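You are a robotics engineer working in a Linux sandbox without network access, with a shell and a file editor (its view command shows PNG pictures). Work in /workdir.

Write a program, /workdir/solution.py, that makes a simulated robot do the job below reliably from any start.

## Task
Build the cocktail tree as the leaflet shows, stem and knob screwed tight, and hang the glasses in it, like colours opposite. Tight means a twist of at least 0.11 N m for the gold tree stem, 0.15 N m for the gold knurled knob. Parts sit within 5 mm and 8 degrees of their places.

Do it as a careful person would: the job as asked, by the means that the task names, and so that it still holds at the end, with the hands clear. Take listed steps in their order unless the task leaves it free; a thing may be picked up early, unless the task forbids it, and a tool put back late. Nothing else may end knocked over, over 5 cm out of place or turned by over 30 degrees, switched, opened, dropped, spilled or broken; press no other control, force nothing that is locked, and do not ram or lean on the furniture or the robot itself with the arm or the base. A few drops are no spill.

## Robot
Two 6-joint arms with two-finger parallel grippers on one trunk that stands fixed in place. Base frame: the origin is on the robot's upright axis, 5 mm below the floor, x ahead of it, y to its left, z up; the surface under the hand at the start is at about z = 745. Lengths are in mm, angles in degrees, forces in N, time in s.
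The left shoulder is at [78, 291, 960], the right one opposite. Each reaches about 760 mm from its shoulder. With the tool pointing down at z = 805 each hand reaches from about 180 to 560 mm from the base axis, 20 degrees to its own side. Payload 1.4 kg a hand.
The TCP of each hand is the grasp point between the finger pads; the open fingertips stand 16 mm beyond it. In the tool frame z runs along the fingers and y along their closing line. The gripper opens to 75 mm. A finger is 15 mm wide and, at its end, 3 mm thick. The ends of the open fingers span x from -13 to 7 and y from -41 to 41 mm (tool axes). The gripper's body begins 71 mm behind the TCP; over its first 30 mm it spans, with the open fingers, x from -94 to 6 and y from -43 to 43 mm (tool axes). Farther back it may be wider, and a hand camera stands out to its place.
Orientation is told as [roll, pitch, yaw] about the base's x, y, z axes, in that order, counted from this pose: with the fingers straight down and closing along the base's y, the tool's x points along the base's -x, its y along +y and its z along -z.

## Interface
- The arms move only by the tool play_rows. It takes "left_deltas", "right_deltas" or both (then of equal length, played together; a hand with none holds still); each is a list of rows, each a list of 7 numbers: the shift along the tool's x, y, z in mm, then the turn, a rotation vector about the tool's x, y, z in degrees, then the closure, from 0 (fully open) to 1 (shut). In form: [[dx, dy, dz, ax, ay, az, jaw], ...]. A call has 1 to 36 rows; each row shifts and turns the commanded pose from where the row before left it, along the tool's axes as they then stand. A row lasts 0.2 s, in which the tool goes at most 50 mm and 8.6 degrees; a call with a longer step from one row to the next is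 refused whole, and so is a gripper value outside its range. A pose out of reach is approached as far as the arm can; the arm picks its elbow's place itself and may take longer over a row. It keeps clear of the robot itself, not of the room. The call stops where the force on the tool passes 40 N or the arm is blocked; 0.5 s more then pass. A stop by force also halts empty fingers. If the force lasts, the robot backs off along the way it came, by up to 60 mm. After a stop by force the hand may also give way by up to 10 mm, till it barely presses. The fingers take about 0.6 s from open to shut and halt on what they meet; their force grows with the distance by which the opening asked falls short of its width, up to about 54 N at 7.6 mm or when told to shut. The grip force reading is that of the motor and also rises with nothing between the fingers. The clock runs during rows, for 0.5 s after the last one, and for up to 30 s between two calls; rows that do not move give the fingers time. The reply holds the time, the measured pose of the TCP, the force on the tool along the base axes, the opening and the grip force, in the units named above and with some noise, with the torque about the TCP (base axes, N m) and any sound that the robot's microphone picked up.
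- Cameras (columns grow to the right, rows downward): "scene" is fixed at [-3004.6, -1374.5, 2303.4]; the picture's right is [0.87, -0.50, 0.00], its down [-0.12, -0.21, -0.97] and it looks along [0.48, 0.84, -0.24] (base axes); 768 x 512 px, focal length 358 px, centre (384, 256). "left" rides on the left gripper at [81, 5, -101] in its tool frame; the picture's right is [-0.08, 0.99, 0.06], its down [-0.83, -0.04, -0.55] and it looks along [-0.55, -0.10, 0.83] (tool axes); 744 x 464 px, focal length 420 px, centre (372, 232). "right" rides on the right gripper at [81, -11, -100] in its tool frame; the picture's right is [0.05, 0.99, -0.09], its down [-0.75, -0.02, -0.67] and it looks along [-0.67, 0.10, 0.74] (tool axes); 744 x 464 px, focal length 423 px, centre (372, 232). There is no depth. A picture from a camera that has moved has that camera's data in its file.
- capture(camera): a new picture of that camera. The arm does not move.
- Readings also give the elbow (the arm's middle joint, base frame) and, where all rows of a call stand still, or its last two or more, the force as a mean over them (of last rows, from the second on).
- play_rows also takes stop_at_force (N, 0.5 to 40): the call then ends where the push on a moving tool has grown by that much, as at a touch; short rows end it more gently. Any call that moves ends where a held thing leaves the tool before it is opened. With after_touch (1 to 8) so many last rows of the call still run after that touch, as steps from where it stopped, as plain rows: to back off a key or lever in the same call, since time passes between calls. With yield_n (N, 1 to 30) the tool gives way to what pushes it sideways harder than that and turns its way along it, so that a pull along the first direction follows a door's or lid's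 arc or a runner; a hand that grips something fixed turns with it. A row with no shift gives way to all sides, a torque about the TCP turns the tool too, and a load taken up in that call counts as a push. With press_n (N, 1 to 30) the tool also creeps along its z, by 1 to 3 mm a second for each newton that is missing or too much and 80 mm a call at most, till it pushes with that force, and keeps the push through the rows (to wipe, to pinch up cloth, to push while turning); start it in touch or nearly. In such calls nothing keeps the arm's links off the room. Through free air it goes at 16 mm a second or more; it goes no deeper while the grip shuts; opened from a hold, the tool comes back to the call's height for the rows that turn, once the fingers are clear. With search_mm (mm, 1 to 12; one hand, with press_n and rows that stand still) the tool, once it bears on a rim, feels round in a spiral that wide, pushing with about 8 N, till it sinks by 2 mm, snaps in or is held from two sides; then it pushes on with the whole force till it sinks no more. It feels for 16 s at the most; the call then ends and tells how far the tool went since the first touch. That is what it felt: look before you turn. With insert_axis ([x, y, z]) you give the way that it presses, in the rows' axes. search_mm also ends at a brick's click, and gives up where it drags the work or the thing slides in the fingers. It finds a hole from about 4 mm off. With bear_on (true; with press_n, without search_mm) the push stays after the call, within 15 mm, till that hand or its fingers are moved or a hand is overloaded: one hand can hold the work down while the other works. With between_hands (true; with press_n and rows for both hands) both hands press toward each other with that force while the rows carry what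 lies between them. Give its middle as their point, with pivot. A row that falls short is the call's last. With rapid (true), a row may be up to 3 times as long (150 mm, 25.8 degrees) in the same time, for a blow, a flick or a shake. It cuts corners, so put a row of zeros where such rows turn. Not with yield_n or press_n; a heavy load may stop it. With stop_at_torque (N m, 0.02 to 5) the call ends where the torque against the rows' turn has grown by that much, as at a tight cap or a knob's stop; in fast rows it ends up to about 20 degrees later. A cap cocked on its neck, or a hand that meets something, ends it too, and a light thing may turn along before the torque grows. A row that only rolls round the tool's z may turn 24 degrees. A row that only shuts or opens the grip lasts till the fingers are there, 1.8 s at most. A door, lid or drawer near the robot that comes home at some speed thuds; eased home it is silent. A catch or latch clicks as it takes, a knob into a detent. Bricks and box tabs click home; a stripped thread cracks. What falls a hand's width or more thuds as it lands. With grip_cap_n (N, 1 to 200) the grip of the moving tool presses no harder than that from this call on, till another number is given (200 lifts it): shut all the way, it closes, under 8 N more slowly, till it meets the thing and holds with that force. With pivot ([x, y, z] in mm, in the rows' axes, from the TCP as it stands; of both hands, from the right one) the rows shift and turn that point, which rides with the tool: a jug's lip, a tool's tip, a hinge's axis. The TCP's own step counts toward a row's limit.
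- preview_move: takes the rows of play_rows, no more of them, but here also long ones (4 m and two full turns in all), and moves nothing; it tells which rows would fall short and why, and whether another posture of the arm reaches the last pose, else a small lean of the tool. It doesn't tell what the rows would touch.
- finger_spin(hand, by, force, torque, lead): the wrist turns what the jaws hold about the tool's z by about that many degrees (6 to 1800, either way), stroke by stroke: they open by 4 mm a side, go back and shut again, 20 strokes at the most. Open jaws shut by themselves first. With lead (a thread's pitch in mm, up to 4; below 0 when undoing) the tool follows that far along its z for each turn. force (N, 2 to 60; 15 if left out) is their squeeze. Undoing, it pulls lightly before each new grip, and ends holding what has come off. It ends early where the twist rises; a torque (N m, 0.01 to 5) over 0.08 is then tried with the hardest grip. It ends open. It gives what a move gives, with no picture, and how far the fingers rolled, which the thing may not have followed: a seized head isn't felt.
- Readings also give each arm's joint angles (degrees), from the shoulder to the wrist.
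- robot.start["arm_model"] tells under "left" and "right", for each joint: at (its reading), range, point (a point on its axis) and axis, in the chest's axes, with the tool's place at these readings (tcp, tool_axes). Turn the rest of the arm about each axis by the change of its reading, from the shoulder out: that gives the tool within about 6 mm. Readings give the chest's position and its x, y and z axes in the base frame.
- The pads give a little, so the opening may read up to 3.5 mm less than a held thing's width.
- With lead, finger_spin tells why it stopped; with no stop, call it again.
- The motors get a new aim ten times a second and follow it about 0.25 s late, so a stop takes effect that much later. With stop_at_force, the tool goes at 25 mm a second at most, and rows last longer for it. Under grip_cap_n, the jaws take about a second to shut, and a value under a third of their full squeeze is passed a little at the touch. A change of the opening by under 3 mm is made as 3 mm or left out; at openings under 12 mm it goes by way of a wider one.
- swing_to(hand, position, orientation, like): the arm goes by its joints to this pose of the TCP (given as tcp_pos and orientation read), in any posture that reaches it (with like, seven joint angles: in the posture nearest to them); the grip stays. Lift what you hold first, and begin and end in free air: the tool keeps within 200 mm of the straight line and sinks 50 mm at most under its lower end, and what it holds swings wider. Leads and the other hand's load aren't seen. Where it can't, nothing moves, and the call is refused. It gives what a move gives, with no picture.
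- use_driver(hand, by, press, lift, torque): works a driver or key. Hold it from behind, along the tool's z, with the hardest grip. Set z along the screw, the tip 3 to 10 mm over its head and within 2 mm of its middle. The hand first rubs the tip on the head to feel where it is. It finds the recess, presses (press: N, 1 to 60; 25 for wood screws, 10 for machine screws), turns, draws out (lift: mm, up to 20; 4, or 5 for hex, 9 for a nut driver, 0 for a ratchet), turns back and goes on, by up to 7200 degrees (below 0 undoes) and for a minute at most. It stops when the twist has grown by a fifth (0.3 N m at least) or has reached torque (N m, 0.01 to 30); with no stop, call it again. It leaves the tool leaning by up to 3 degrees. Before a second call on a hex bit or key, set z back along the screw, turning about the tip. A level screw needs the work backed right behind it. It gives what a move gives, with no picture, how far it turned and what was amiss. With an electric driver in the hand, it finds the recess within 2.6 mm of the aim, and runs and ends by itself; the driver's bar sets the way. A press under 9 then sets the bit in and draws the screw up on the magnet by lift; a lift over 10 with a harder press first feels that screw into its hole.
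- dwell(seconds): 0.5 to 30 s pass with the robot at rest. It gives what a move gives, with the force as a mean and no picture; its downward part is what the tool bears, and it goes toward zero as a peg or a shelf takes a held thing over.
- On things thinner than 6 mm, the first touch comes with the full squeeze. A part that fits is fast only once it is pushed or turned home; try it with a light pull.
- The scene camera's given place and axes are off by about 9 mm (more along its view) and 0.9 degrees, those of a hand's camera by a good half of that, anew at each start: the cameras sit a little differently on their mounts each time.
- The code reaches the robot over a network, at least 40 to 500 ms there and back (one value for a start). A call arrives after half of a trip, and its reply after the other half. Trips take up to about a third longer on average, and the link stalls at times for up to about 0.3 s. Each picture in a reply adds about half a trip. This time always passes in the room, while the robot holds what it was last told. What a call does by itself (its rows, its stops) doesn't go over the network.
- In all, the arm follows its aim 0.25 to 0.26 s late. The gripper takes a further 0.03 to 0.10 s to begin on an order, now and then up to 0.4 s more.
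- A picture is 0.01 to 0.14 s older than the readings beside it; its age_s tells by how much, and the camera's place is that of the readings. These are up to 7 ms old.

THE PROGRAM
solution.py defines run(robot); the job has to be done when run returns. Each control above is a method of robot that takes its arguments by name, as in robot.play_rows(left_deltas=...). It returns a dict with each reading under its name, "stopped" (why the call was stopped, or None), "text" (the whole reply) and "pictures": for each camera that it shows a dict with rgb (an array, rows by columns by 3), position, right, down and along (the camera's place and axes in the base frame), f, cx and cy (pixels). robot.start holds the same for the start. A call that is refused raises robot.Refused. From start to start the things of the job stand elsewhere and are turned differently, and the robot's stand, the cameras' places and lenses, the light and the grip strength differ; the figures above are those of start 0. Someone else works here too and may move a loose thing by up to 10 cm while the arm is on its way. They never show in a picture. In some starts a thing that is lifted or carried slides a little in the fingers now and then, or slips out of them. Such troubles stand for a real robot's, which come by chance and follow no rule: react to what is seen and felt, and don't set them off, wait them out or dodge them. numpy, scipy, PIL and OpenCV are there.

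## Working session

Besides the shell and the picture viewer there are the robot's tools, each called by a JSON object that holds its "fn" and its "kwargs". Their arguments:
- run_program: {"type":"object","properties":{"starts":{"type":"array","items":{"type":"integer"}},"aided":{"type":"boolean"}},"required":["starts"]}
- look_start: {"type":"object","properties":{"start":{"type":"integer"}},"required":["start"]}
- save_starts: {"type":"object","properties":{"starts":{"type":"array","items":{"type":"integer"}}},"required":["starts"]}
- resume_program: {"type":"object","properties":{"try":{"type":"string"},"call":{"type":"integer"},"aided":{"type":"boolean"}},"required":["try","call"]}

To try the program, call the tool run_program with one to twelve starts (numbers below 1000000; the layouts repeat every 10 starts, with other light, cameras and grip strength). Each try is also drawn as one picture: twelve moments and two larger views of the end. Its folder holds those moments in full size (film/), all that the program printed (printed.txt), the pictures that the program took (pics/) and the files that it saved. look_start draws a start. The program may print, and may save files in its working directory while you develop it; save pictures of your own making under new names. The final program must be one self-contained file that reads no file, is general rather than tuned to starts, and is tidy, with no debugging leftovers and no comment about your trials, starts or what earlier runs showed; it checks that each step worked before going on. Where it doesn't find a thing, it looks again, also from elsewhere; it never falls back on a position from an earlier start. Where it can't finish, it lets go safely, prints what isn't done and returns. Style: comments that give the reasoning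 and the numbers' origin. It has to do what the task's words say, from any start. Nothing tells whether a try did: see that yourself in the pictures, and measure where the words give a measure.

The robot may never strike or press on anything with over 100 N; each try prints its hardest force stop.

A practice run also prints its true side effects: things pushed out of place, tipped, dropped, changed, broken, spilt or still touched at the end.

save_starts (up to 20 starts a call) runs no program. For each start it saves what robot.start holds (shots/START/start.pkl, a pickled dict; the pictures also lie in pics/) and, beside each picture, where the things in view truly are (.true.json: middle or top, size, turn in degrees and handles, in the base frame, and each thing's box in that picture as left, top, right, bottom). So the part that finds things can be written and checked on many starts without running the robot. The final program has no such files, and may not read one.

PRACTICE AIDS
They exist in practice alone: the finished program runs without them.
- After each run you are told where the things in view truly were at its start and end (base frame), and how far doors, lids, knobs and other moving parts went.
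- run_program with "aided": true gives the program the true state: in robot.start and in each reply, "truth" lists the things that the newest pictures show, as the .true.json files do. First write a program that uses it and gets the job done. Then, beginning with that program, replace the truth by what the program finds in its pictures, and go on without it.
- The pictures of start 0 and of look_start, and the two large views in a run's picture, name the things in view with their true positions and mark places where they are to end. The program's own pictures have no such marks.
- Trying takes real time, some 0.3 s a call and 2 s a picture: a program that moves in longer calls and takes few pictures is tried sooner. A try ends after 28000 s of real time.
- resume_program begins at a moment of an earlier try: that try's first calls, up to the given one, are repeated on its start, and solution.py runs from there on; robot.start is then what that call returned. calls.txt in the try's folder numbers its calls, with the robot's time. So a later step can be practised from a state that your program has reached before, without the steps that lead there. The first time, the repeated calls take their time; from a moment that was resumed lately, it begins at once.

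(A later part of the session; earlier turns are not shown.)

View /workdir/runs/003_start1/film.png

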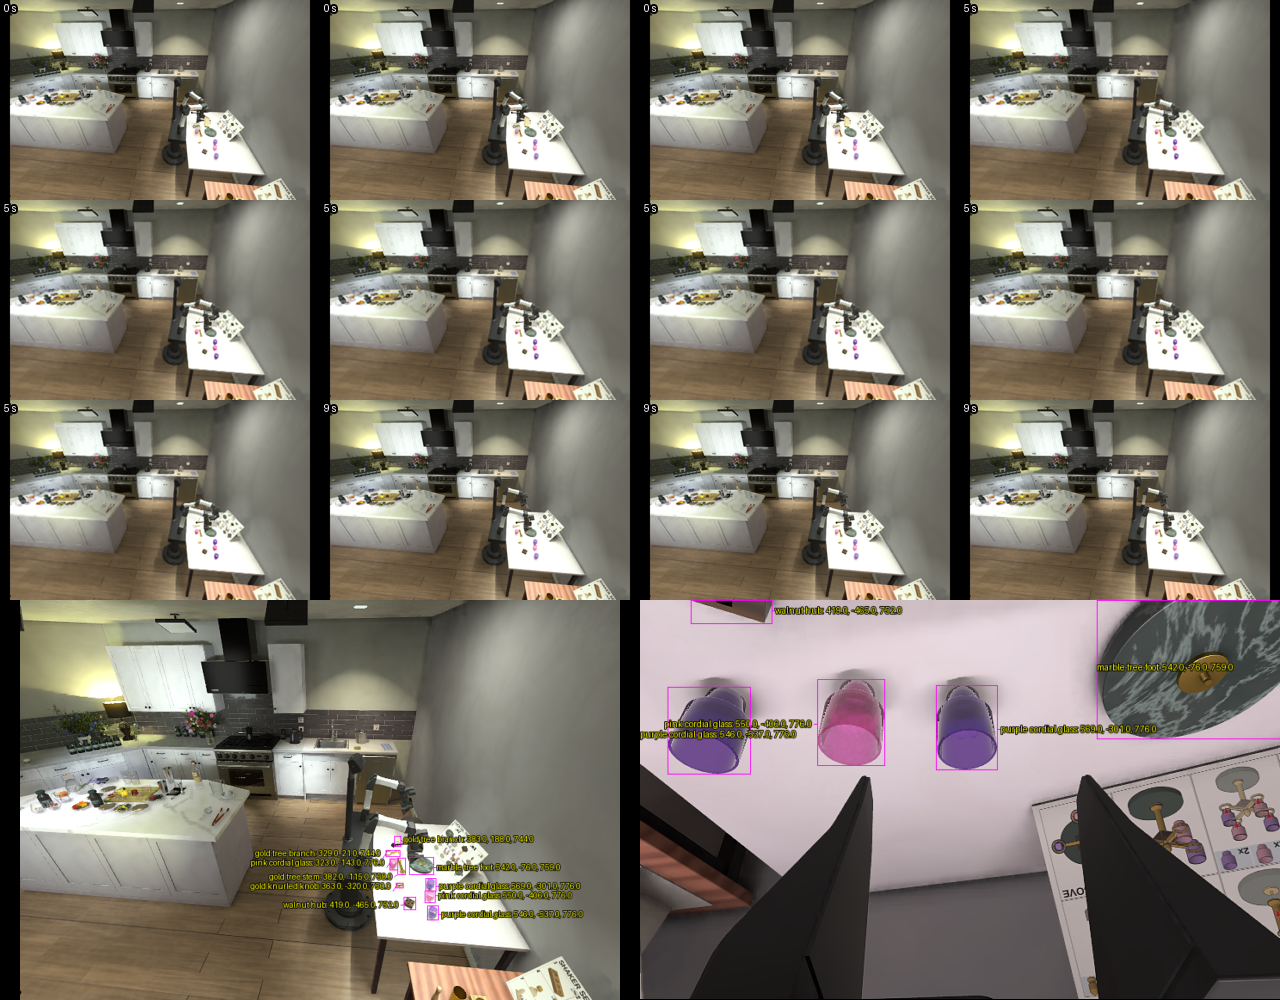

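```bash
cd /workdir && cat > solution.py <<'EOF'
import numpy as np, pickle, os, time
def run(robot):
    def sw(h,p,o):
        try:
            r=robot.swing_to(hand=h,position=p,orientation=o)
            print(r[h+'_tcp_pos'],r[h+'_joint angles'])
            robot.capture(camera=h)
        except robot.Refused as e:
            print('refused',e)
    sw('left',[300,350,1000],[0,0,0])
    sw('right',[520,-60,1050],[0,-45,10])
    sw('right',[600,-120,1000],[0,-50,10])
    sw('right',[600,-20,1000],[0,-50,10])
    sw('right',[600,-120,930],[0,-40,10])
    sw('right',[400,-300,1000],[0,-20,0])
    sw('left',[520,30,1050],[0,-50,5])
    sw('left',[620,100,1000],[0,-55,0])
    sw('left',[600,0,950],[0,-45,-10])
    sw('left',[400,300,1000],[0,-20,0])
EOF
```

```text
(no output)
```

{"fn": "run_program", "kwargs": {"starts": [1], "aided": true}}

```text
start 1: the program ran to its end; ended at 13 s after 20 calls; force stops 0; side effects: none; picture: runs/004_start1/film.png
truly, at the start (base frame, mm): marble tree foot middle [542.0, -76.0, 759.0], turned -83.0 degrees; walnut hub middle [419.0, -465.0, 752.0], turned 64.0 degrees; gold tree branch middle [329.0, 21.0, 744.0], turned -166.0 degrees; purple cordial glass middle [569.0, -301.0, 776.0], turned -115.0 degrees; gold tree branch middle [383.0, 188.0, 744.0], turned -103.0 degrees; pink cordial glass middle [550.0, -406.0, 776.0], turned 10.0 degrees; gold tree branch middle [561.0, 189.0, 758.0], turned -104.0 degrees; purple cordial glass middle [546.0, -537.0, 776.0], turned 93.0 degrees; gold tree branch middle [515.0, 304.0, 750.0], turned -38.0 degrees; pink cordial glass middle [323.0, -143.0, 776.0], turned 165.0 degrees; gold tree stem middle [382.0, -115.0, 758.0], turned 99.0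 degrees; gold knurled knob middle [363.0, -320.0, 750.0], turned 28.0 degrees; beech branch rest middle [505.0, 167.0, 751.0], turned -92.0 degrees
truly, at the end (base frame, mm): marble tree foot middle [542.0, -76.0, 759.0], turned -83.0 degrees; walnut hub middle [419.0, -465.0, 752.0], turned 64.0 degrees; gold tree branch middle [329.0, 21.0, 744.0], turned -166.0 degrees; purple cordial glass middle [569.0, -301.0, 776.0], turned -115.0 degrees; gold tree branch middle [383.0, 188.0, 744.0], turned -103.0 degrees; pink cordial glass middle [550.0, -406.0, 776.0], turned 10.0 degrees; gold tree branch middle [561.0, 189.0, 758.0], turned -104.0 degrees; purple cordial glass middle [546.0, -537.0, 776.0], turned 93.0 degrees; gold tree branch middle [515.0, 304.0, 750.0], turned -38.0 degrees; pink cordial glass middle [323.0, -143.0, 776.0], turned 165.0 degrees; gold tree stem middle [382.0, -115.0, 758.0], turned 99.0 degrees; gold knurled knob middle [363.0, -320.0, 750.0], turned 28.0 degrees; beech branch rest middle [505.0, 167.0, 751.0], turned -92.0 degrees
[303.4, 351.3, 999.3] [-10.0, 3.8, 0.0, 96.2, 79.3, 90.3, -9.8]
[520.5, -60.4, 1053.9] [30.9, 27.1, 0.0, 62.9, 46.5, 104.6, 15.4]
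[600.0, -122.5, 1000.9] [20.0, 32.6, 0.0, 69.5, 28.4, 97.9, 6.5]
[598.7, -18.8, 1003.5] [30.8, 46.0, 0.0, 46.5, 38.9, 105.4, 13.4]
[601.3, -124.6, 922.8] [19.3, 43.1, 0.0, 64.3, 33.7, 96.7, 7.7]
[401.0, -301.6, 1001.0] [0.1, 6.2, 0.0, 93.2, 60.5, 90.6, 0.1]
[516.5, 25.4, 1051.9] [38.2, 32.2, 0.0, 57.0, 49.0, 120.8, 30.2]
[622.7, 105.9, 1002.6] [23.5, 37.5, 0.0, 64.2, 25.5, 109.9, 14.6]
[601.1, -0.6, 956.1] [32.1, 55.9, 0.0, 36.4, 44.3, 105.5, 15.7]
[402.3, 300.8, 999.0] [0.0, 6.3, 0.0, 93.6, 59.9, 90.3, 0.1]
```

```bash
cd /workdir && cat > dev/mont.py <<'EOF'
import sys, cv2, numpy as np
# usage: mont.py out cols scale rot files...
out,cols,sc,rot=sys.argv[1],int(sys.argv[2]),float(sys.argv[3]),int(sys.argv[4])
ims=[]
for f in sys.argv[5:]:
    im=cv2.imread(f)
    if rot: im=im[::-1,::-1].copy()
    im=cv2.resize(im,None,fx=sc,fy=sc,interpolation=cv2.INTER_CUBIC if sc>1 else cv2.INTER_AREA)
    cv2.putText(im,'/'.join(f.split('/')[-3:]).replace('pics/','')[:-4],(3,12),0,0.45,(0,0,255),1)
    ims.append(im)
h=max(i.shape[0] for i in ims); w=max(i.shape[1] for i in ims)
rows=(len(ims)+cols-1)//cols
M=np.zeros((rows*h,cols*w,3),np.uint8)
for k,i in enumerate(ims):
    M[(k//cols)*h:(k//cols)*h+i.shape[0],(k%cols)*w:(k%cols)*w+i.shape[1]]=i
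cv2.imwrite(out,M)
EOF
ls runs/004_start1/pics/*.png; python3 dev/mont.py /tmp/m.png 2 1 1 $(ls runs/004_start1/pics/*.png | sed -n '5,7p;10,12p')
```

```text
runs/004_start1/pics/000_left.png
runs/004_start1/pics/000_right.png
runs/004_start1/pics/000_scene.png
runs/004_start1/pics/002_left.png
runs/004_start1/pics/004_right.png
runs/004_start1/pics/006_right.png
runs/004_start1/pics/008_right.png
runs/004_start1/pics/011_right.png
runs/004_start1/pics/013_right.png
runs/004_start1/pics/015_left.png
runs/004_start1/pics/017_left.png
runs/004_start1/pics/020_left.png
runs/004_start1/pics/022_left.png
```

View /tmp/m.png

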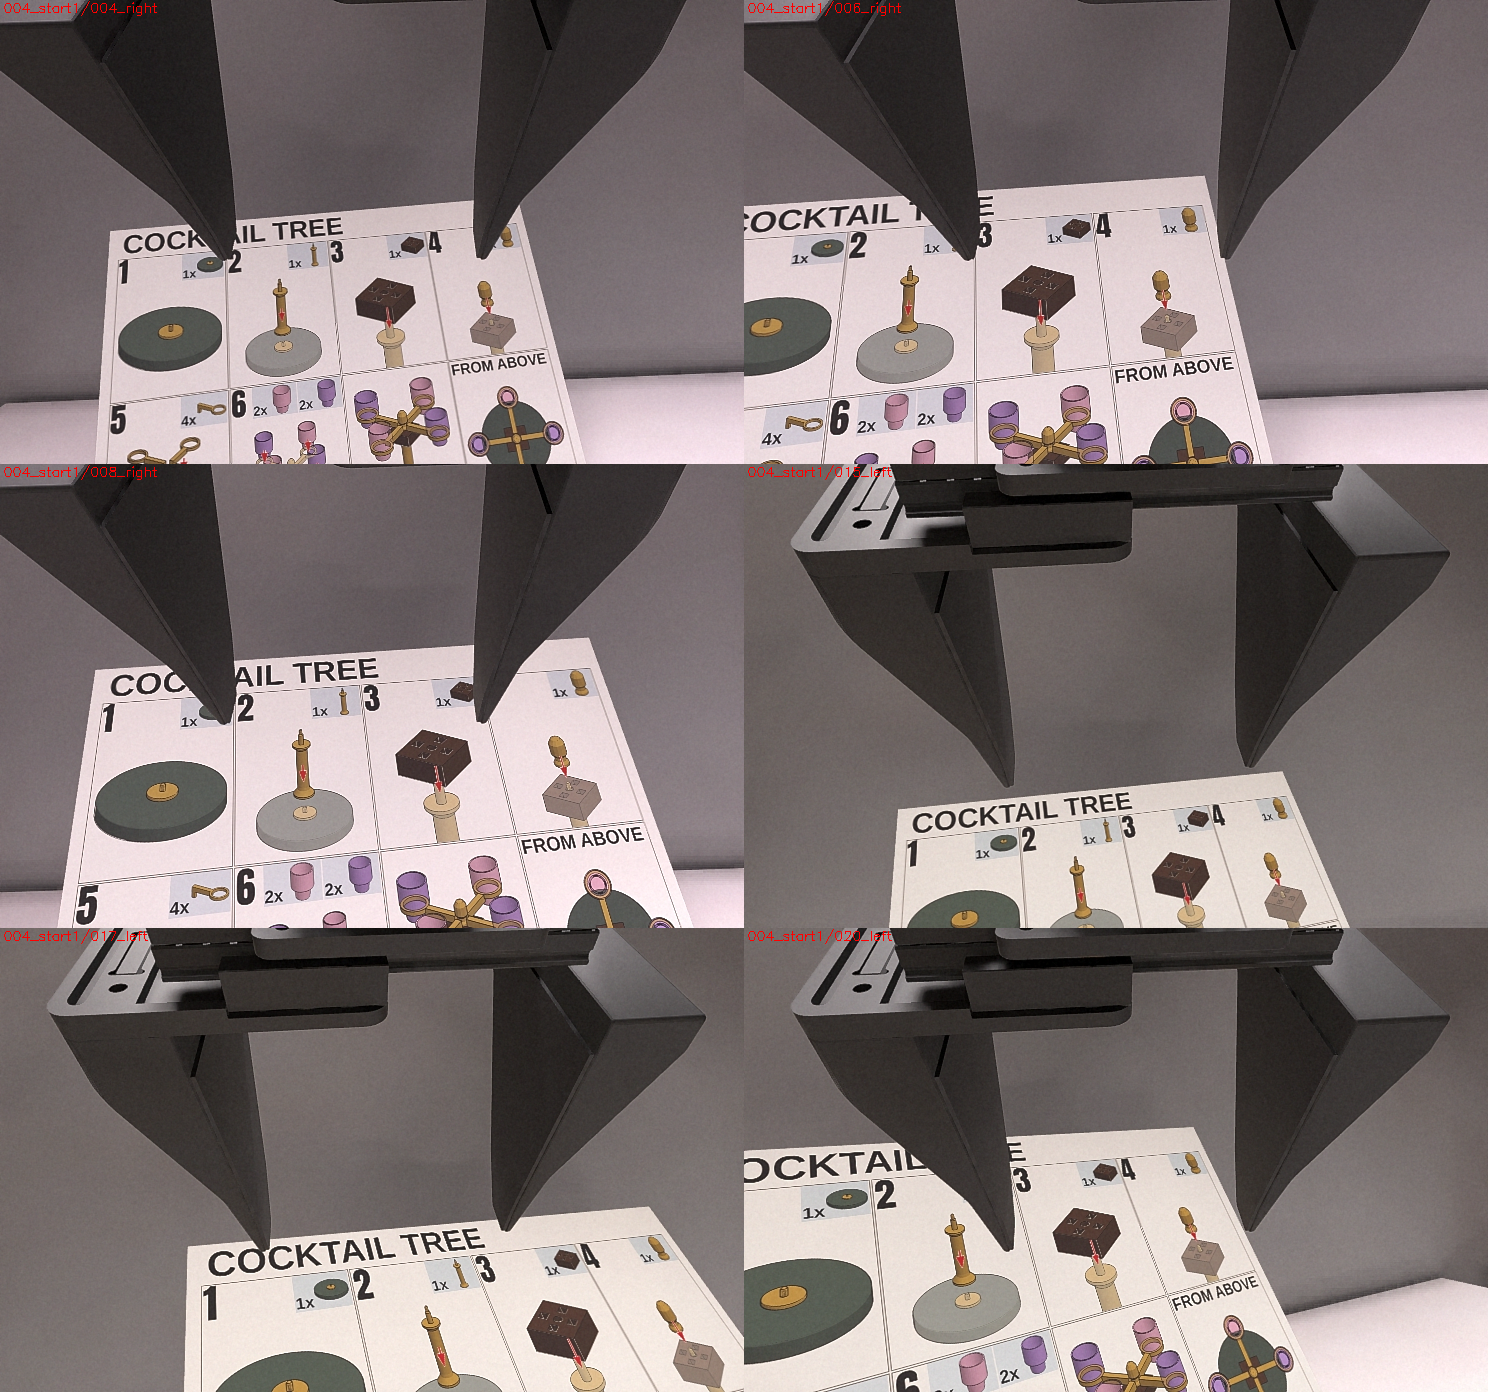

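```bash
cd /workdir && python3 dev/mont.py /tmp/m.png 1 1.6 1 runs/003_start1/pics/012_left.png runs/004_start1/pics/011_right.png
```

```text
(no output)
```

View /tmp/m.png

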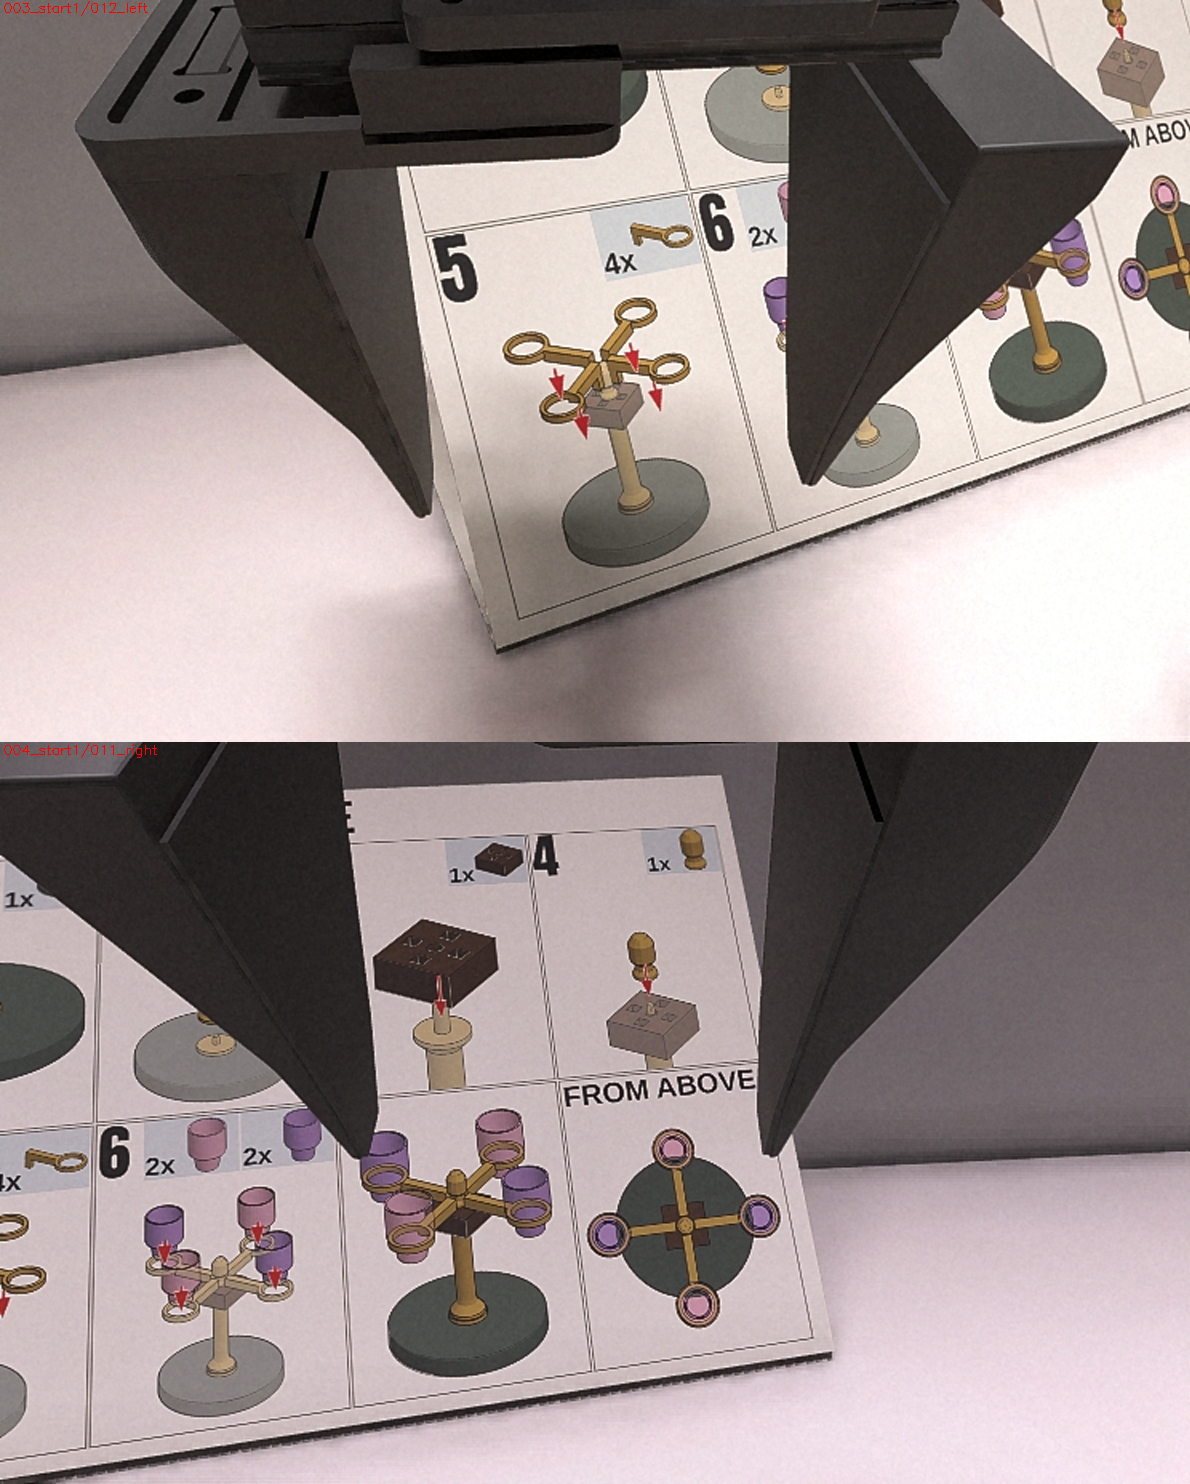

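```bash
cd /workdir && cat > dev/kin0.py <<'EOF'
import numpy as np, pickle
from scipy.spatial.transform import Rotation as Rot
R0=np.diag([-1.,1.,-1.])
def rv(v): return Rot.from_rotvec(np.asarray(v,float),degrees=True).as_matrix()
def logr(R): return Rot.from_matrix(R).as_rotvec(degrees=True)
def mk(R=None,p=None):
    T=np.eye(4)
    if R is not None: T[:3,:3]=R
    if p is not None: T[:3,3]=p
    return T
def inv(T): return mk(T[:3,:3].T,-T[:3,:3].T@T[:3,3])
def from_rpy(o): return Rot.from_euler('xyz',o,degrees=True).as_matrix()@R0
def to_rpy(R): return Rot.from_matrix(R@R0).as_euler('xyz',degrees=True)
def read_pose(r,h): return mk(from_rpy(r[h+'_orientation']),r[h+'_tcp_pos'])
def read_q(r,h): return np.array(r[h+'_joint angles'])[[0,1,3,4,5,6]]
def cam_pose(p): 
    R=np.array([p['right'],p['down'],p['along']]).T
    u,_,v=np.linalg.svd(R)
    return mk(u@v,p['position'])
class Kin:
    def __init__(s,start,h):
        m=start['arm_model'][h]; k=[0,1,3,4,5,6]
        s.at=np.array(m['at'])[k]; s.rng=np.array(m['range'])[k]
        c=np.array(start['chest position'])
        s.pt=np.array(m['point'])[k]+c; s.ax=np.array(m['axis'])[k]; s.ax/=np.linalg.norm(s.ax,axis=1)[:,None]
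        u,_,v=np.linalg.svd(np.array(m['tool_axes']).T)
        s.T0=mk(u@v,np.array(m['tcp'])+c); s.sg=1 if h=='right' else -1
        s.base=np.array([s.pt[0,0],s.pt[0,1],s.pt[1,2]])
    def fk(s,q,full=False):
        T=np.eye(4); P=[];A=[]
        for i in range(6):
            P.append(T[:3,:3]@s.pt[i]+T[:3,3]); A.append(T[:3,:3]@s.ax[i])
            R=rv(s.ax[i]*(q[i]-s.at[i])); T=T@mk(R,s.pt[i]-R@s.pt[i])
        return (T@s.T0,np.array(P),np.array(A)) if full else T@s.T0
    def ik(s,T):
        R=T[:3,:3]; W=T[:3,3]-166.6*R[:,2]-44*R[:,0]-s.base
        a=np.arctan2(W[1],W[0]); e=np.array([np.cos(a),np.sin(a),0]); n=np.array([-e[1],e[0],0])
        z=R[:,2]; ph=np.arctan2(z@e,z[2])%(2*np.pi); b=np.arcsin(z@n)
        k=e*np.cos(ph)-np.array([0,0,1])*np.sin(ph)
        g=np.arctan2(np.cross(k,R[:,0])@z,k@R[:,0])
        r=np.hypot(W[0],W[1])-20-74*np.sin(ph); hh=W[2]-74*np.cos(ph)
        c=(r*r+hh*hh-264**2-252.24**2)/(2*264*252.24)
        if abs(c)>1: return None
        el=np.arccos(c); q2=np.arctan2(r,hh)-np.arctan2(252.24*np.sin(el),264+252.24*np.cos(el))
        q3=el+np.radians(13.76)
        return np.degrees([s.sg*a,q2,q3,ph-q2-q3,np.pi/2-s.sg*b,s.sg*g])
    def ok(s,T,m=3):
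        q=s.ik(T)
        return q is not None and np.all(q>s.rng[:,0]+m) and np.all(q<s.rng[:,1]-m) and q[2]>25
EOF
cd dev; python3 -c "
from kin0 import *
np.set_printoptions(precision=2,suppress=True)
for s in range(4):
  st=pickle.load(open(f'../shots/{s}/start.pkl','rb'))
  for h in ('left','right'):
    K=Kin(st,h)
    for q in (K.at,[10,40,60,30,120,-50]):
        print(np.array(q),K.ik(K.fk(q))-q)
for s in range(20):
  st=pickle.load(open(f'../shots/{s}/start.pkl','rb'))
  o=[]
  for h in ('left','right'):
    C=inv(read_pose(st,h))@cam_pose(st['pictures'][h]); o+=[C[:3,3].round(0),C[:3,2],st['pictures'][h]['f']]
  print(s,*o,st['pictures']['scene']['position'].round(0))
"; grep -E "left_tcp|left_ori" ../runs/003_start1/printed.txt | grep -v stopped | tail -6
```

```text
[28.25 10.71 89.89 79.26 90.44 28.15] [ 0.01  0.01 -0.09  0.08  0.    0.  ]
[ 10  40  60  30 120 -50] [ 0.03 -0.06  0.07  0.01  0.03  0.02]
[34.39 21.49 81.67 76.41 89.71 34.23] [-0.    0.01 -0.07  0.06 -0.01  0.  ]
[ 10  40  60  30 120 -50] [ 0.02 -0.03  0.03  0.01  0.01  0.02]
[34.35 21.73 82.86 76.6  89.93 34.24] [-0.   -0.01 -0.05  0.06 -0.   -0.01]
[ 10  40  60  30 120 -50] [ 0.02 -0.05  0.06 -0.    0.01  0.01]
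[27.14  9.74 85.78 84.23 89.63 27.27] [ 0.   -0.   -0.07  0.06  0.    0.  ]
[ 10  40  60  30 120 -50] [ 0.02 -0.04  0.03  0.01  0.01  0.01]
[46.84 22.47 82.61 74.49 90.39 46.68] [-0.01 -0.   -0.06  0.07  0.   -0.01]
[ 10  40  60  30 120 -50] [ 0.01 -0.05  0.02  0.04  0.01  0.01]
[12.97  9.25 99.84 70.68 89.64 13.06] [-0.   -0.01 -0.08  0.08 -0.   -0.  ]
[ 10  40  60  30 120 -50] [ 0.03 -0.04  0.02  0.03  0.02  0.02]
[-24.17   5.56 103.97  70.79  91.13 -24.22] [ 0.    0.01 -0.07  0.07 -0.    0.  ]
[ 10  40  60  30 120 -50] [ 0.02 -0.02 -0.    0.04  0.02  0.01]
[26.82  9.33 84.45 86.33 89.63 26.75] [-0.    0.   -0.07  0.07 -0.    0.  ]
[ 10  40  60  30 120 -50] [ 0.01 -0.07  0.09 -0.    0.01  0.01]
0 [  80.    5. -101.] [-0.54 -0.1   0.83] 420.5 [  80.  -10. -100.] [-0.66  0.1   0.74] 423.3 [-3005. -1374.  2303.]
1 [  81.   12. -105.] [-0.66 -0.07  0.75] 454.3 [  82.  -12. -103.] [-0.59  0.05  0.8 ] 470.7 [   84. -1692.  2200.]
2 [  87.    2. -106.] [-0.62 -0.08  0.78] 394.5 [  78.   -3. -102.] [-0.63  0.09  0.77] 461.1 [  21.    5. 1473.]
3 [  86.   14. -104.] [-0.57 -0.07  0.82] 471.6 [ 78.  -4. -99.] [-0.54  0.09  0.83] 385.8 [  24.   -9. 1476.]
4 [  81.   12. -106.] [-0.55 -0.1   0.83] 463.3 [  83.   -4. -103.] [-0.67  0.02  0.74] 406.2 [ -644. -1514.  1997.]
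5 [  81.    2. -100.] [-0.59 -0.12  0.8 ] 461.4 [  86.  -10. -105.] [-0.61  0.08  0.79] 449.1 [-3287.  -914.  2121.]
6 [  81.    6. -106.] [-0.65 -0.12  0.75] 485.4 [ 80.  -7. -99.] [-0.6   0.04  0.8 ] 419.5 [  21.   32. 1480.]
7 [  77.   13. -103.] [-0.57 -0.09  0.82] 402.7 [  77.   -2. -102.] [-0.62  0.11  0.77] 431.3 [-4450.  -575.  2192.]
8 [  79.   13. -104.] [-0.54 -0.06  0.84] 398.8 [  84.   -3. -101.] [-0.67  0.05  0.74] 441.6 [  27.    6. 1479.]
9 [  77.   14. -100.] [-0.67  0.    0.74] 426.8 [  86.   -7. -105.] [-0.66  0.13  0.74] 414.2 [  27.   12. 1480.]
10 [  84.    7. -103.] [-0.58 -0.09  0.81] 409.1 [  76.  -13. -103.] [-0.63  0.06  0.77] 485.8 [-3455. -1150.  2074.]
11 [  83.    7. -102.] [-0.54 -0.02  0.84] 480.8 [  81.   -9. -102.] [-0.62  0.09  0.78] 387.5 [ -231. -1912.  1979.]
12 [  84.    7. -103.] [-0.65 -0.07  0.76] 460.3 [  79.   -9. -100.] [-0.64  0.09  0.76] 413.2 [  16.  -68. 1502.]
13 [  85.    7. -102.] [-0.62 -0.05  0.78] 426.2 [  79.   -7. -105.] [-0.58  0.06  0.81] 404.6 [ -960. -1808.  2020.]
14 [  87.    9. -105.] [-0.55 -0.03  0.83] 394.7 [  74.   -3. -100.] [-0.66  0.1   0.75] 409.0 [ -100. -1303.  2171.]
15 [  82.    8. -103.] [-0.59 -0.11  0.8 ] 388.3 [  77.   -3. -101.] [-0.57  0.06  0.82] 406.6 [-2932. -1428.  2244.]
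16 [  88.    8. -105.] [-0.54 -0.11  0.83] 399.8 [  83.  -10. -104.] [-0.64  0.03  0.77] 446.1 [  26.   20. 1480.]
17 [  80.    4. -103.] [-0.64 -0.13  0.75] 400.6 [  82.  -12. -102.] [-0.58  0.03  0.82] 445.4 [  35.   -3. 1487.]
18 [  83.    3. -104.] [-0.56 -0.01  0.83] 406.3 [  79.   -5. -101.] [-0.54  0.07  0.84] 437.5 [  35.   11. 1488.]
19 [  80.    7. -100.] [-0.58 -0.07  0.81] 454.7 [  83.  -14. -104.] [-0.67  0.04  0.74] 402.0 [  25.   18. 1478.]
left_tcp_pos: [402.5, 300.2, 995.0]
left_orientation: [0.1, -20.0, 0.1]
left_tcp_pos: [398.7, 300.0, 991.4]
left_orientation: [0.1, -19.1, 0.1]
left_tcp_pos: [398.7, 300.0, 991.4]
left_orientation: [0.1, -19.1, 0.1]
```

```bash
cd /workdir && cat > solution.py <<'EOF'
import sys; sys.path.insert(0,'/workdir/dev')
from kin0 import *
import time
np.set_printoptions(precision=1,suppress=True,linewidth=200)
def run(robot):
    t0=time.time()
    r=robot.swing_to(hand='left',position=[420,200,900],orientation=[0,0,0])
    def pr(tag,r): print(tag.ljust(14),r['clock'],r['left_tcp_pos'],r['left_orientation'],r['left_contact_force'],r['left_joint angles'],r['stopped'] or '')
    pr('swing',r)
    def go(tag,rows,**k):
        r=robot.play_rows(left_deltas=rows,**k); pr(tag,r); return r
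    Z=[0,0,0,0,0,0,0]
    pr('dwell',robot.dwell(seconds=2))
    for i in range(2): go('zero',[Z])
    go('zero10',[Z]*10)
    for i in range(8): go('x+1',[[-1,0,0,0,0,0,0]])
    for i in range(8): go('x-1',[[1,0,0,0,0,0,0]])
    for i in range(6): go('y+1',[[0,1,0,0,0,0,0]])
    for i in range(6): go('y-1',[[0,-1,0,0,0,0,0]])
    for i in range(6): go('z+2',[[0,0,-2,0,0,0,0]])
    for i in range(6): go('z-2',[[0,0,2,0,0,0,0]])
    go('z+40',[[0,0,-10,0,0,0,0]]*4)
    pr('dwell',robot.dwell(seconds=3))
    go('z-40',[[0,0,10,0,0,0,0]]*4)
    pr('dwell',robot.dwell(seconds=3))
    go('y+40',[[0,10,0,0,0,0,0]]*4)
    go('y-40',[[0,-10,0,0,0,0,0]]*4)
    print(time.time()-t0)
EOF
```

```text
(no output)
```

{"fn": "run_program", "kwargs": {"starts": [8], "aided": true}}

```text
start 8: the program ran to its end; ended at 59 s after 51 calls; force stops 0; side effects: none; picture: runs/005_start8/film.png
truly, at the start (base frame, mm): marble tree foot middle [465.0, 58.0, 752.0], turned -79.0 degrees; walnut hub middle [658.0, -134.0, 745.0], turned 60.0 degrees; gold tree branch middle [419.0, 403.0, 753.0], turned -150.0 degrees; purple cordial glass middle [494.0, -144.0, 769.0], turned -10.0 degrees; gold tree branch middle [567.0, 256.0, 737.0], turned 100.0 degrees; pink cordial glass middle [307.0, -130.0, 769.0], turned 68.0 degrees; gold tree branch middle [287.0, 198.0, 737.0], turned -88.0 degrees; purple cordial glass middle [635.0, -30.0, 769.0], turned 65.0 degrees; gold tree branch middle [460.0, 253.0, 753.0], turned 162.0 degrees; pink cordial glass middle [479.0, -291.0, 769.0], turned 55.0 degrees; gold tree stem middle [702.0, -321.0, 750.0], turned 142.0 degrees; gold knurled knob middle [289.0, 71.0, 743.0], turned -97.0 degrees; beech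 branch rest middle [425.0, 374.0, 744.0], turned -67.0 degrees
truly, at the end (base frame, mm): marble tree foot middle [465.0, 58.0, 752.0], turned -79.0 degrees; walnut hub middle [658.0, -134.0, 745.0], turned 60.0 degrees; gold tree branch middle [419.0, 403.0, 753.0], turned -150.0 degrees; purple cordial glass middle [494.0, -144.0, 769.0], turned -10.0 degrees; gold tree branch middle [567.0, 256.0, 737.0], turned 100.0 degrees; pink cordial glass middle [307.0, -130.0, 769.0], turned 68.0 degrees; gold tree branch middle [287.0, 198.0, 737.0], turned -88.0 degrees; purple cordial glass middle [635.0, -30.0, 769.0], turned 65.0 degrees; gold tree branch middle [460.0, 253.0, 753.0], turned 162.0 degrees; pink cordial glass middle [479.0, -291.0, 769.0], turned 55.0 degrees; gold tree stem middle [702.0, -321.0, 750.0], turned 142.0 degrees; gold knurled knob middle [289.0, 71.0, 743.0], turned -97.0 degrees; beech branch rest middle [425.0, 374.0, 744.0], turned -67.0 degrees; leaflet middle [791.0, 181.0, 864.0], turned -81.0 degrees
 [418.4, 203.9, 898.0] [0.5, 0.5, -0.1] [0.9, -0.4, -0.5] [13.6, 33.9, 0.0, 79.2, 67.5, 90.3, 13.5] 
y-1            33.3 [418.3, 203.5, 898.1] [0.5, 0.5, -0.1] [0.2, -0.3, -0.6] [13.6, 33.9, 0.0, 79.2, 67.5, 90.3, 13.6] 
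y-1            34.2 [417.9, 202.3, 898.0] [0.5, 0.5, -0.1] [0.0, 1.0, 0.1] [13.8, 33.9, 0.0, 79.2, 67.5, 90.3, 13.7] 
z+2            35.2 [420.5, 201.9, 900.3] [0.4, 0.0, -0.1] [-0.2, 1.0, 0.5] [13.8, 33.9, 0.0, 78.6, 67.6, 90.3, 13.7] 
z+2            36.1 [420.5, 202.0, 901.2] [0.4, 0.1, -0.1] [-0.4, 0.2, -0.9] [13.8, 34.0, 0.0, 78.4, 67.8, 90.3, 13.7] 
z+2            37.0 [420.3, 202.1, 903.6] [0.4, 0.2, -0.1] [-3.0, 1.4, -3.5] [13.8, 33.9, 0.0, 77.9, 68.4, 90.3, 13.7] 
z+2            37.9 [419.9, 202.0, 904.4] [0.4, 0.3, -0.1] [-0.1, 1.3, -0.7] [13.8, 33.9, 0.0, 77.7, 68.7, 90.3, 13.7] 
z+2            38.8 [420.7, 201.7, 906.6] [0.4, 0.2, -0.1] [-0.2, 0.6, -0.8] [13.8, 33.9, 0.0, 77.2, 69.1, 90.3, 13.7] 
z+2            39.8 [420.0, 202.1, 907.6] [0.4, 0.3, -0.1] [-3.5, 1.9, -2.0] [13.8, 33.9, 0.0, 76.9, 69.6, 90.3, 13.7] 
z-2            40.7 [421.3, 202.3, 907.7] [0.4, 0.1, 0.0] [1.4, 0.1, -0.2] [13.7, 33.9, 0.0, 77.0, 69.3, 90.3, 13.7] 
z-2            41.6 [420.4, 202.6, 906.5] [0.4, 0.2, 0.0] [5.4, -1.1, 0.2] [13.7, 33.9, 0.0, 77.3, 69.2, 90.3, 13.7] 
z-2            42.7 [419.9, 202.0, 905.6] [0.4, 0.3, -0.1] [1.3, 0.9, 0.4] [13.8, 33.9, 0.0, 77.5, 69.0, 90.3, 13.7] 
z-2            43.6 [420.0, 202.0, 903.8] [0.4, 0.2, -0.1] [0.5, -0.1, -0.3] [13.8, 33.9, 0.0, 77.9, 68.5, 90.3, 13.7] 
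z-2            44.5 [420.1, 202.3, 901.9] [0.4, 0.2, 0.0] [1.3, 0.0, 0.6] [13.8, 33.9, 0.0, 78.3, 68.1, 90.3, 13.7] 
z-2            45.5 [420.1, 202.0, 900.2] [0.4, 0.1, -0.1] [0.2, 0.0, 0.6] [13.8, 33.9, 0.0, 78.6, 67.6, 90.3, 13.7] 
z+40           47.0 [420.7, 203.5, 935.7] [0.5, 0.4, 0.1] [-5.5, 0.5, -2.3] [13.6, 33.6, 0.0, 71.0, 75.9, 90.3, 13.7] 
dwell          50.7 [421.1, 202.0, 935.9] [0.4, 0.3, 0.0] [-0.4, -0.2, -1.4] [13.7, 33.6, 0.0, 71.1, 75.7, 90.3, 13.7] 
z-40           52.2 [420.9, 202.2, 902.3] [0.3, -0.3, 0.0] [2.6, -1.0, 1.2] [13.7, 33.5, 0.0, 78.6, 67.6, 90.3, 13.7] 
dwell          55.9 [420.6, 201.8, 902.3] [0.3, -0.2, 0.0] [1.1, -0.8, 0.7] [13.8, 33.6, 0.0, 78.6, 67.7, 90.3, 13.7] 
y+40           57.4 [420.0, 240.2, 898.2] [0.5, 0.4, 0.0] [1.2, -0.3, -0.7] [8.6, 32.5, 0.0, 81.4, 66.5, 90.4, 8.6] 
y-40           59.0 [421.3, 201.3, 901.2] [0.2, -0.6, -0.1] [-4.1, 1.4, 0.0] [13.8, 33.5, 0.0, 79.0, 67.0, 90.4, 13.8] 
34.741870164871216
```

```bash
cd /workdir && cat runs/005*/printed.txt; python3 dev/mont.py /tmp/m.png 2 1 0 shots/{2,3,6,17,8,9}/pics/000_scene.png
```

```text
swing          1.1 [420.4, 202.2, 898.9] [0.5, 0.0, 0.5] [-4.2, 2.2, -0.6] [13.7, 34.0, 0.0, 78.8, 67.4, 90.5, 14.2] 
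dwell          3.8 [420.0, 202.1, 899.2] [0.4, 0.1, 0.3] [1.3, 0.2, 0.3] [13.7, 33.9, 0.0, 78.9, 67.4, 90.3, 14.0] 
zero           4.7 [420.0, 202.1, 899.2] [0.4, 0.1, 0.3] [1.4, 0.8, 1.0] [13.7, 33.9, 0.0, 78.9, 67.4, 90.3, 14.0] 
zero           5.6 [420.0, 202.1, 899.2] [0.4, 0.1, 0.3] [1.4, 0.2, -0.5] [13.7, 33.9, 0.0, 78.9, 67.4, 90.3, 14.0] 
zero10         8.4 [420.0, 202.1, 899.2] [0.4, 0.1, 0.3] [1.3, 0.1, -0.3] [13.7, 33.9, 0.0, 78.9, 67.4, 90.3, 14.0] 
x+1            9.3 [421.0, 202.3, 900.1] [0.3, -0.1, 0.3] [-1.0, 0.2, -0.4] [13.7, 33.9, 0.0, 78.6, 67.5, 90.3, 14.0] 
x+1            10.3 [421.9, 201.7, 900.8] [0.3, -0.2, 0.3] [-3.0, 1.2, -1.1] [13.7, 34.0, 0.0, 78.4, 67.5, 90.3, 14.0] 
x+1            11.2 [422.5, 201.6, 900.9] [0.3, -0.3, 0.3] [-2.0, 1.1, -0.2] [13.7, 34.0, 0.0, 78.3, 67.5, 90.3, 14.0] 
x+1            12.1 [424.7, 201.4, 900.5] [0.2, -0.5, 0.3] [-2.2, 0.1, -0.6] [13.7, 34.4, 0.0, 77.7, 67.5, 90.3, 14.0] 
x+1            13.0 [425.9, 201.3, 900.3] [0.2, -0.5, 0.2] [-2.2, 0.6, -0.9] [13.6, 34.7, 0.0, 77.3, 67.6, 90.3, 13.9] 
x+1            14.0 [426.9, 201.4, 900.2] [0.3, -0.4, 0.2] [-3.8, 0.9, -0.5] [13.6, 35.0, 0.0, 76.9, 67.8, 90.3, 13.8] 
x+1            14.9 [428.2, 201.1, 900.4] [0.2, -0.5, 0.2] [-1.8, 0.8, -0.8] [13.6, 35.2, 0.0, 76.4, 67.9, 90.3, 13.8] 
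x+1            15.8 [429.0, 201.5, 901.1] [0.3, -0.3, 0.2] [-7.1, 1.8, -2.1] [13.5, 35.5, 0.0, 75.8, 68.4, 90.3, 13.8] 
x-1            16.7 [429.2, 201.6, 900.4] [0.2, -0.5, 0.3] [-1.2, 1.7, -0.2] [13.5, 35.5, 0.0, 76.0, 68.2, 90.3, 13.8] 
x-1            17.6 [426.6, 201.0, 899.2] [0.3, 0.0, 0.1] [0.8, -0.2, 0.4] [13.7, 35.4, 0.0, 76.4, 68.2, 90.3, 13.8] 
x-1            18.5 [426.0, 200.8, 899.1] [0.4, 0.0, 0.1] [7.3, -1.1, 1.2] [13.7, 35.3, 0.0, 76.7, 68.1, 90.3, 13.8] 
x-1            19.4 [424.4, 201.2, 897.5] [0.4, 0.3, 0.1] [4.7, -0.4, 0.8] [13.7, 35.3, 0.0, 77.1, 68.0, 90.3, 13.8] 
x-1            20.4 [423.6, 201.5, 898.2] [0.4, 0.3, 0.1] [2.6, -0.5, 0.6] [13.7, 35.1, 0.0, 77.3, 68.0, 90.3, 13.8] 
x-1            21.3 [422.2, 201.8, 897.7] [0.5, 0.4, 0.1] [1.8, 0.1, 0.9] [13.7, 34.8, 0.0, 77.8, 67.9, 90.3, 13.8] 
x-1            22.2 [420.6, 202.0, 897.8] [0.5, 0.5, 0.1] [2.0, -0.2, 0.2] [13.7, 34.6, 0.0, 78.3, 67.7, 90.3, 13.8] 
x-1            23.1 [419.6, 201.7, 898.5] [0.4, 0.4, 0.0] [2.8, 0.4, 1.8] [13.8, 34.2, 0.0, 78.6, 67.6, 90.3, 13.9] 
y+1            24.0 [419.3, 202.3, 897.7] [0.5, 0.4, 0.1] [1.6, -0.2, -0.2] [13.7, 34.2, 0.0, 78.9, 67.5, 90.3, 13.8] 
y+1            24.9 [419.4, 202.8, 897.7] [0.5, 0.5, 0.1] [0.9, 0.3, 0.4] [13.7, 34.2, 0.0, 78.9, 67.5, 90.3, 13.8] 
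y+1            25.9 [419.5, 203.6, 897.7] [0.5, 0.4, 0.1] [2.0, -1.3, 0.4] [13.6, 34.1, 0.0, 78.9, 67.5, 90.3, 13.6] 
y+1            26.8 [419.6, 204.1, 897.6] [0.5, 0.5, 0.0] [1.3, -0.6, 0.5] [13.5, 34.2, 0.0, 78.9, 67.5, 90.3, 13.5] 
y+1            27.8 [419.7, 204.2, 897.7] [0.5, 0.5, 0.0] [1.8, -0.7, 0.0] [13.5, 34.2, 0.0, 78.9, 67.5, 90.4, 13.5] 
y+1            28.7 [418.9, 205.8, 898.2] [0.5, 0.4, 0.0] [5.0, -2.0, 0.8] [13.3, 33.9, 0.0, 79.2, 67.4, 90.4, 13.3] 
y-1            29.6 [418.6, 205.5, 897.9] [0.5, 0.5, 0.0] [0.9, 0.1, -0.2] [13.4, 33.9, 0.0, 79.2, 67.5, 90.4, 13.4] 
y-1            30.5 [418.7, 205.0, 898.0] [0.5, 0.5, -0.1] [0.5, -0.7, -0.4] [13.4, 33.9, 0.0, 79.2, 67.5, 90.4, 13.4] 
y-1            31.5 [418.7, 204.7, 898.0] [0.5, 0.5, -0.1] [1.1, -0.7, -0.4] [13.5, 33.9, 0.0, 79.2, 67.5, 90.3, 13.4] 
y-1            32.4 [418.4, 203.9, 898.0] [0.5, 0.5, -0.1] [0.9, -0.4, -0.5] [13.6, 33.9, 0.0, 79.2, 67.5, 90.3, 13.5] 
y-1            33.3 [418.3, 203.5, 898.1] [0.5, 0.5, -0.1] [0.2, -0.3, -0.6] [13.6, 33.9, 0.0, 79.2, 67.5, 90.3, 13.6] 
y-1            34.2 [417.9, 202.3, 898.0] [0.5, 0.5, -0.1] [0.0, 1.0, 0.1] [13.8, 33.9, 0.0, 79.2, 67.5, 90.3, 13.7] 
z+2            35.2 [420.5, 201.9, 900.3] [0.4, 0.0, -0.1] [-0.2, 1.0, 0.5] [13.8, 33.9, 0.0, 78.6, 67.6, 90.3, 13.7] 
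z+2            36.1 [420.5, 202.0, 901.2] [0.4, 0.1, -0.1] [-0.4, 0.2, -0.9] [13.8, 34.0, 0.0, 78.4, 67.8, 90.3, 13.7] 
z+2            37.0 [420.3, 202.1, 903.6] [0.4, 0.2, -0.1] [-3.0, 1.4, -3.5] [13.8, 33.9, 0.0, 77.9, 68.4, 90.3, 13.7] 
z+2            37.9 [419.9, 202.0, 904.4] [0.4, 0.3, -0.1] [-0.1, 1.3, -0.7] [13.8, 33.9, 0.0, 77.7, 68.7, 90.3, 13.7] 
z+2            38.8 [420.7, 201.7, 906.6] [0.4, 0.2, -0.1] [-0.2, 0.6, -0.8] [13.8, 33.9, 0.0, 77.2, 69.1, 90.3, 13.7] 
z+2            39.8 [420.0, 202.1, 907.6] [0.4, 0.3, -0.1] [-3.5, 1.9, -2.0] [13.8, 33.9, 0.0, 76.9, 69.6, 90.3, 13.7] 
z-2            40.7 [421.3, 202.3, 907.7] [0.4, 0.1, 0.0] [1.4, 0.1, -0.2] [13.7, 33.9, 0.0, 77.0, 69.3, 90.3, 13.7] 
z-2            41.6 [420.4, 202.6, 906.5] [0.4, 0.2, 0.0] [5.4, -1.1, 0.2] [13.7, 33.9, 0.0, 77.3, 69.2, 90.3, 13.7] 
z-2            42.7 [419.9, 202.0, 905.6] [0.4, 0.3, -0.1] [1.3, 0.9, 0.4] [13.8, 33.9, 0.0, 77.5, 69.0, 90.3, 13.7] 
z-2            43.6 [420.0, 202.0, 903.8] [0.4, 0.2, -0.1] [0.5, -0.1, -0.3] [13.8, 33.9, 0.0, 77.9, 68.5, 90.3, 13.7] 
z-2            44.5 [420.1, 202.3, 901.9] [0.4, 0.2, 0.0] [1.3, 0.0, 0.6] [13.8, 33.9, 0.0, 78.3, 68.1, 90.3, 13.7] 
z-2            45.5 [420.1, 202.0, 900.2] [0.4, 0.1, -0.1] [0.2, 0.0, 0.6] [13.8, 33.9, 0.0, 78.6, 67.6, 90.3, 13.7] 
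z+40           47.0 [420.7, 203.5, 935.7] [0.5, 0.4, 0.1] [-5.5, 0.5, -2.3] [13.6, 33.6, 0.0, 71.0, 75.9, 90.3, 13.7] 
dwell          50.7 [421.1, 202.0, 935.9] [0.4, 0.3, 0.0] [-0.4, -0.2, -1.4] [13.7, 33.6, 0.0, 71.1, 75.7, 90.3, 13.7] 
z-40           52.2 [420.9, 202.2, 902.3] [0.3, -0.3, 0.0] [2.6, -1.0, 1.2] [13.7, 33.5, 0.0, 78.6, 67.6, 90.3, 13.7] 
dwell          55.9 [420.6, 201.8, 902.3] [0.3, -0.2, 0.0] [1.1, -0.8, 0.7] [13.8, 33.6, 0.0, 78.6, 67.7, 90.3, 13.7] 
y+40           57.4 [420.0, 240.2, 898.2] [0.5, 0.4, 0.0] [1.2, -0.3, -0.7] [8.6, 32.5, 0.0, 81.4, 66.5, 90.4, 8.6] 
y-40           59.0 [421.3, 201.3, 901.2] [0.2, -0.6, -0.1] [-4.1, 1.4, 0.0] [13.8, 33.5, 0.0, 79.0, 67.0, 90.4, 13.8] 
34.741870164871216
```

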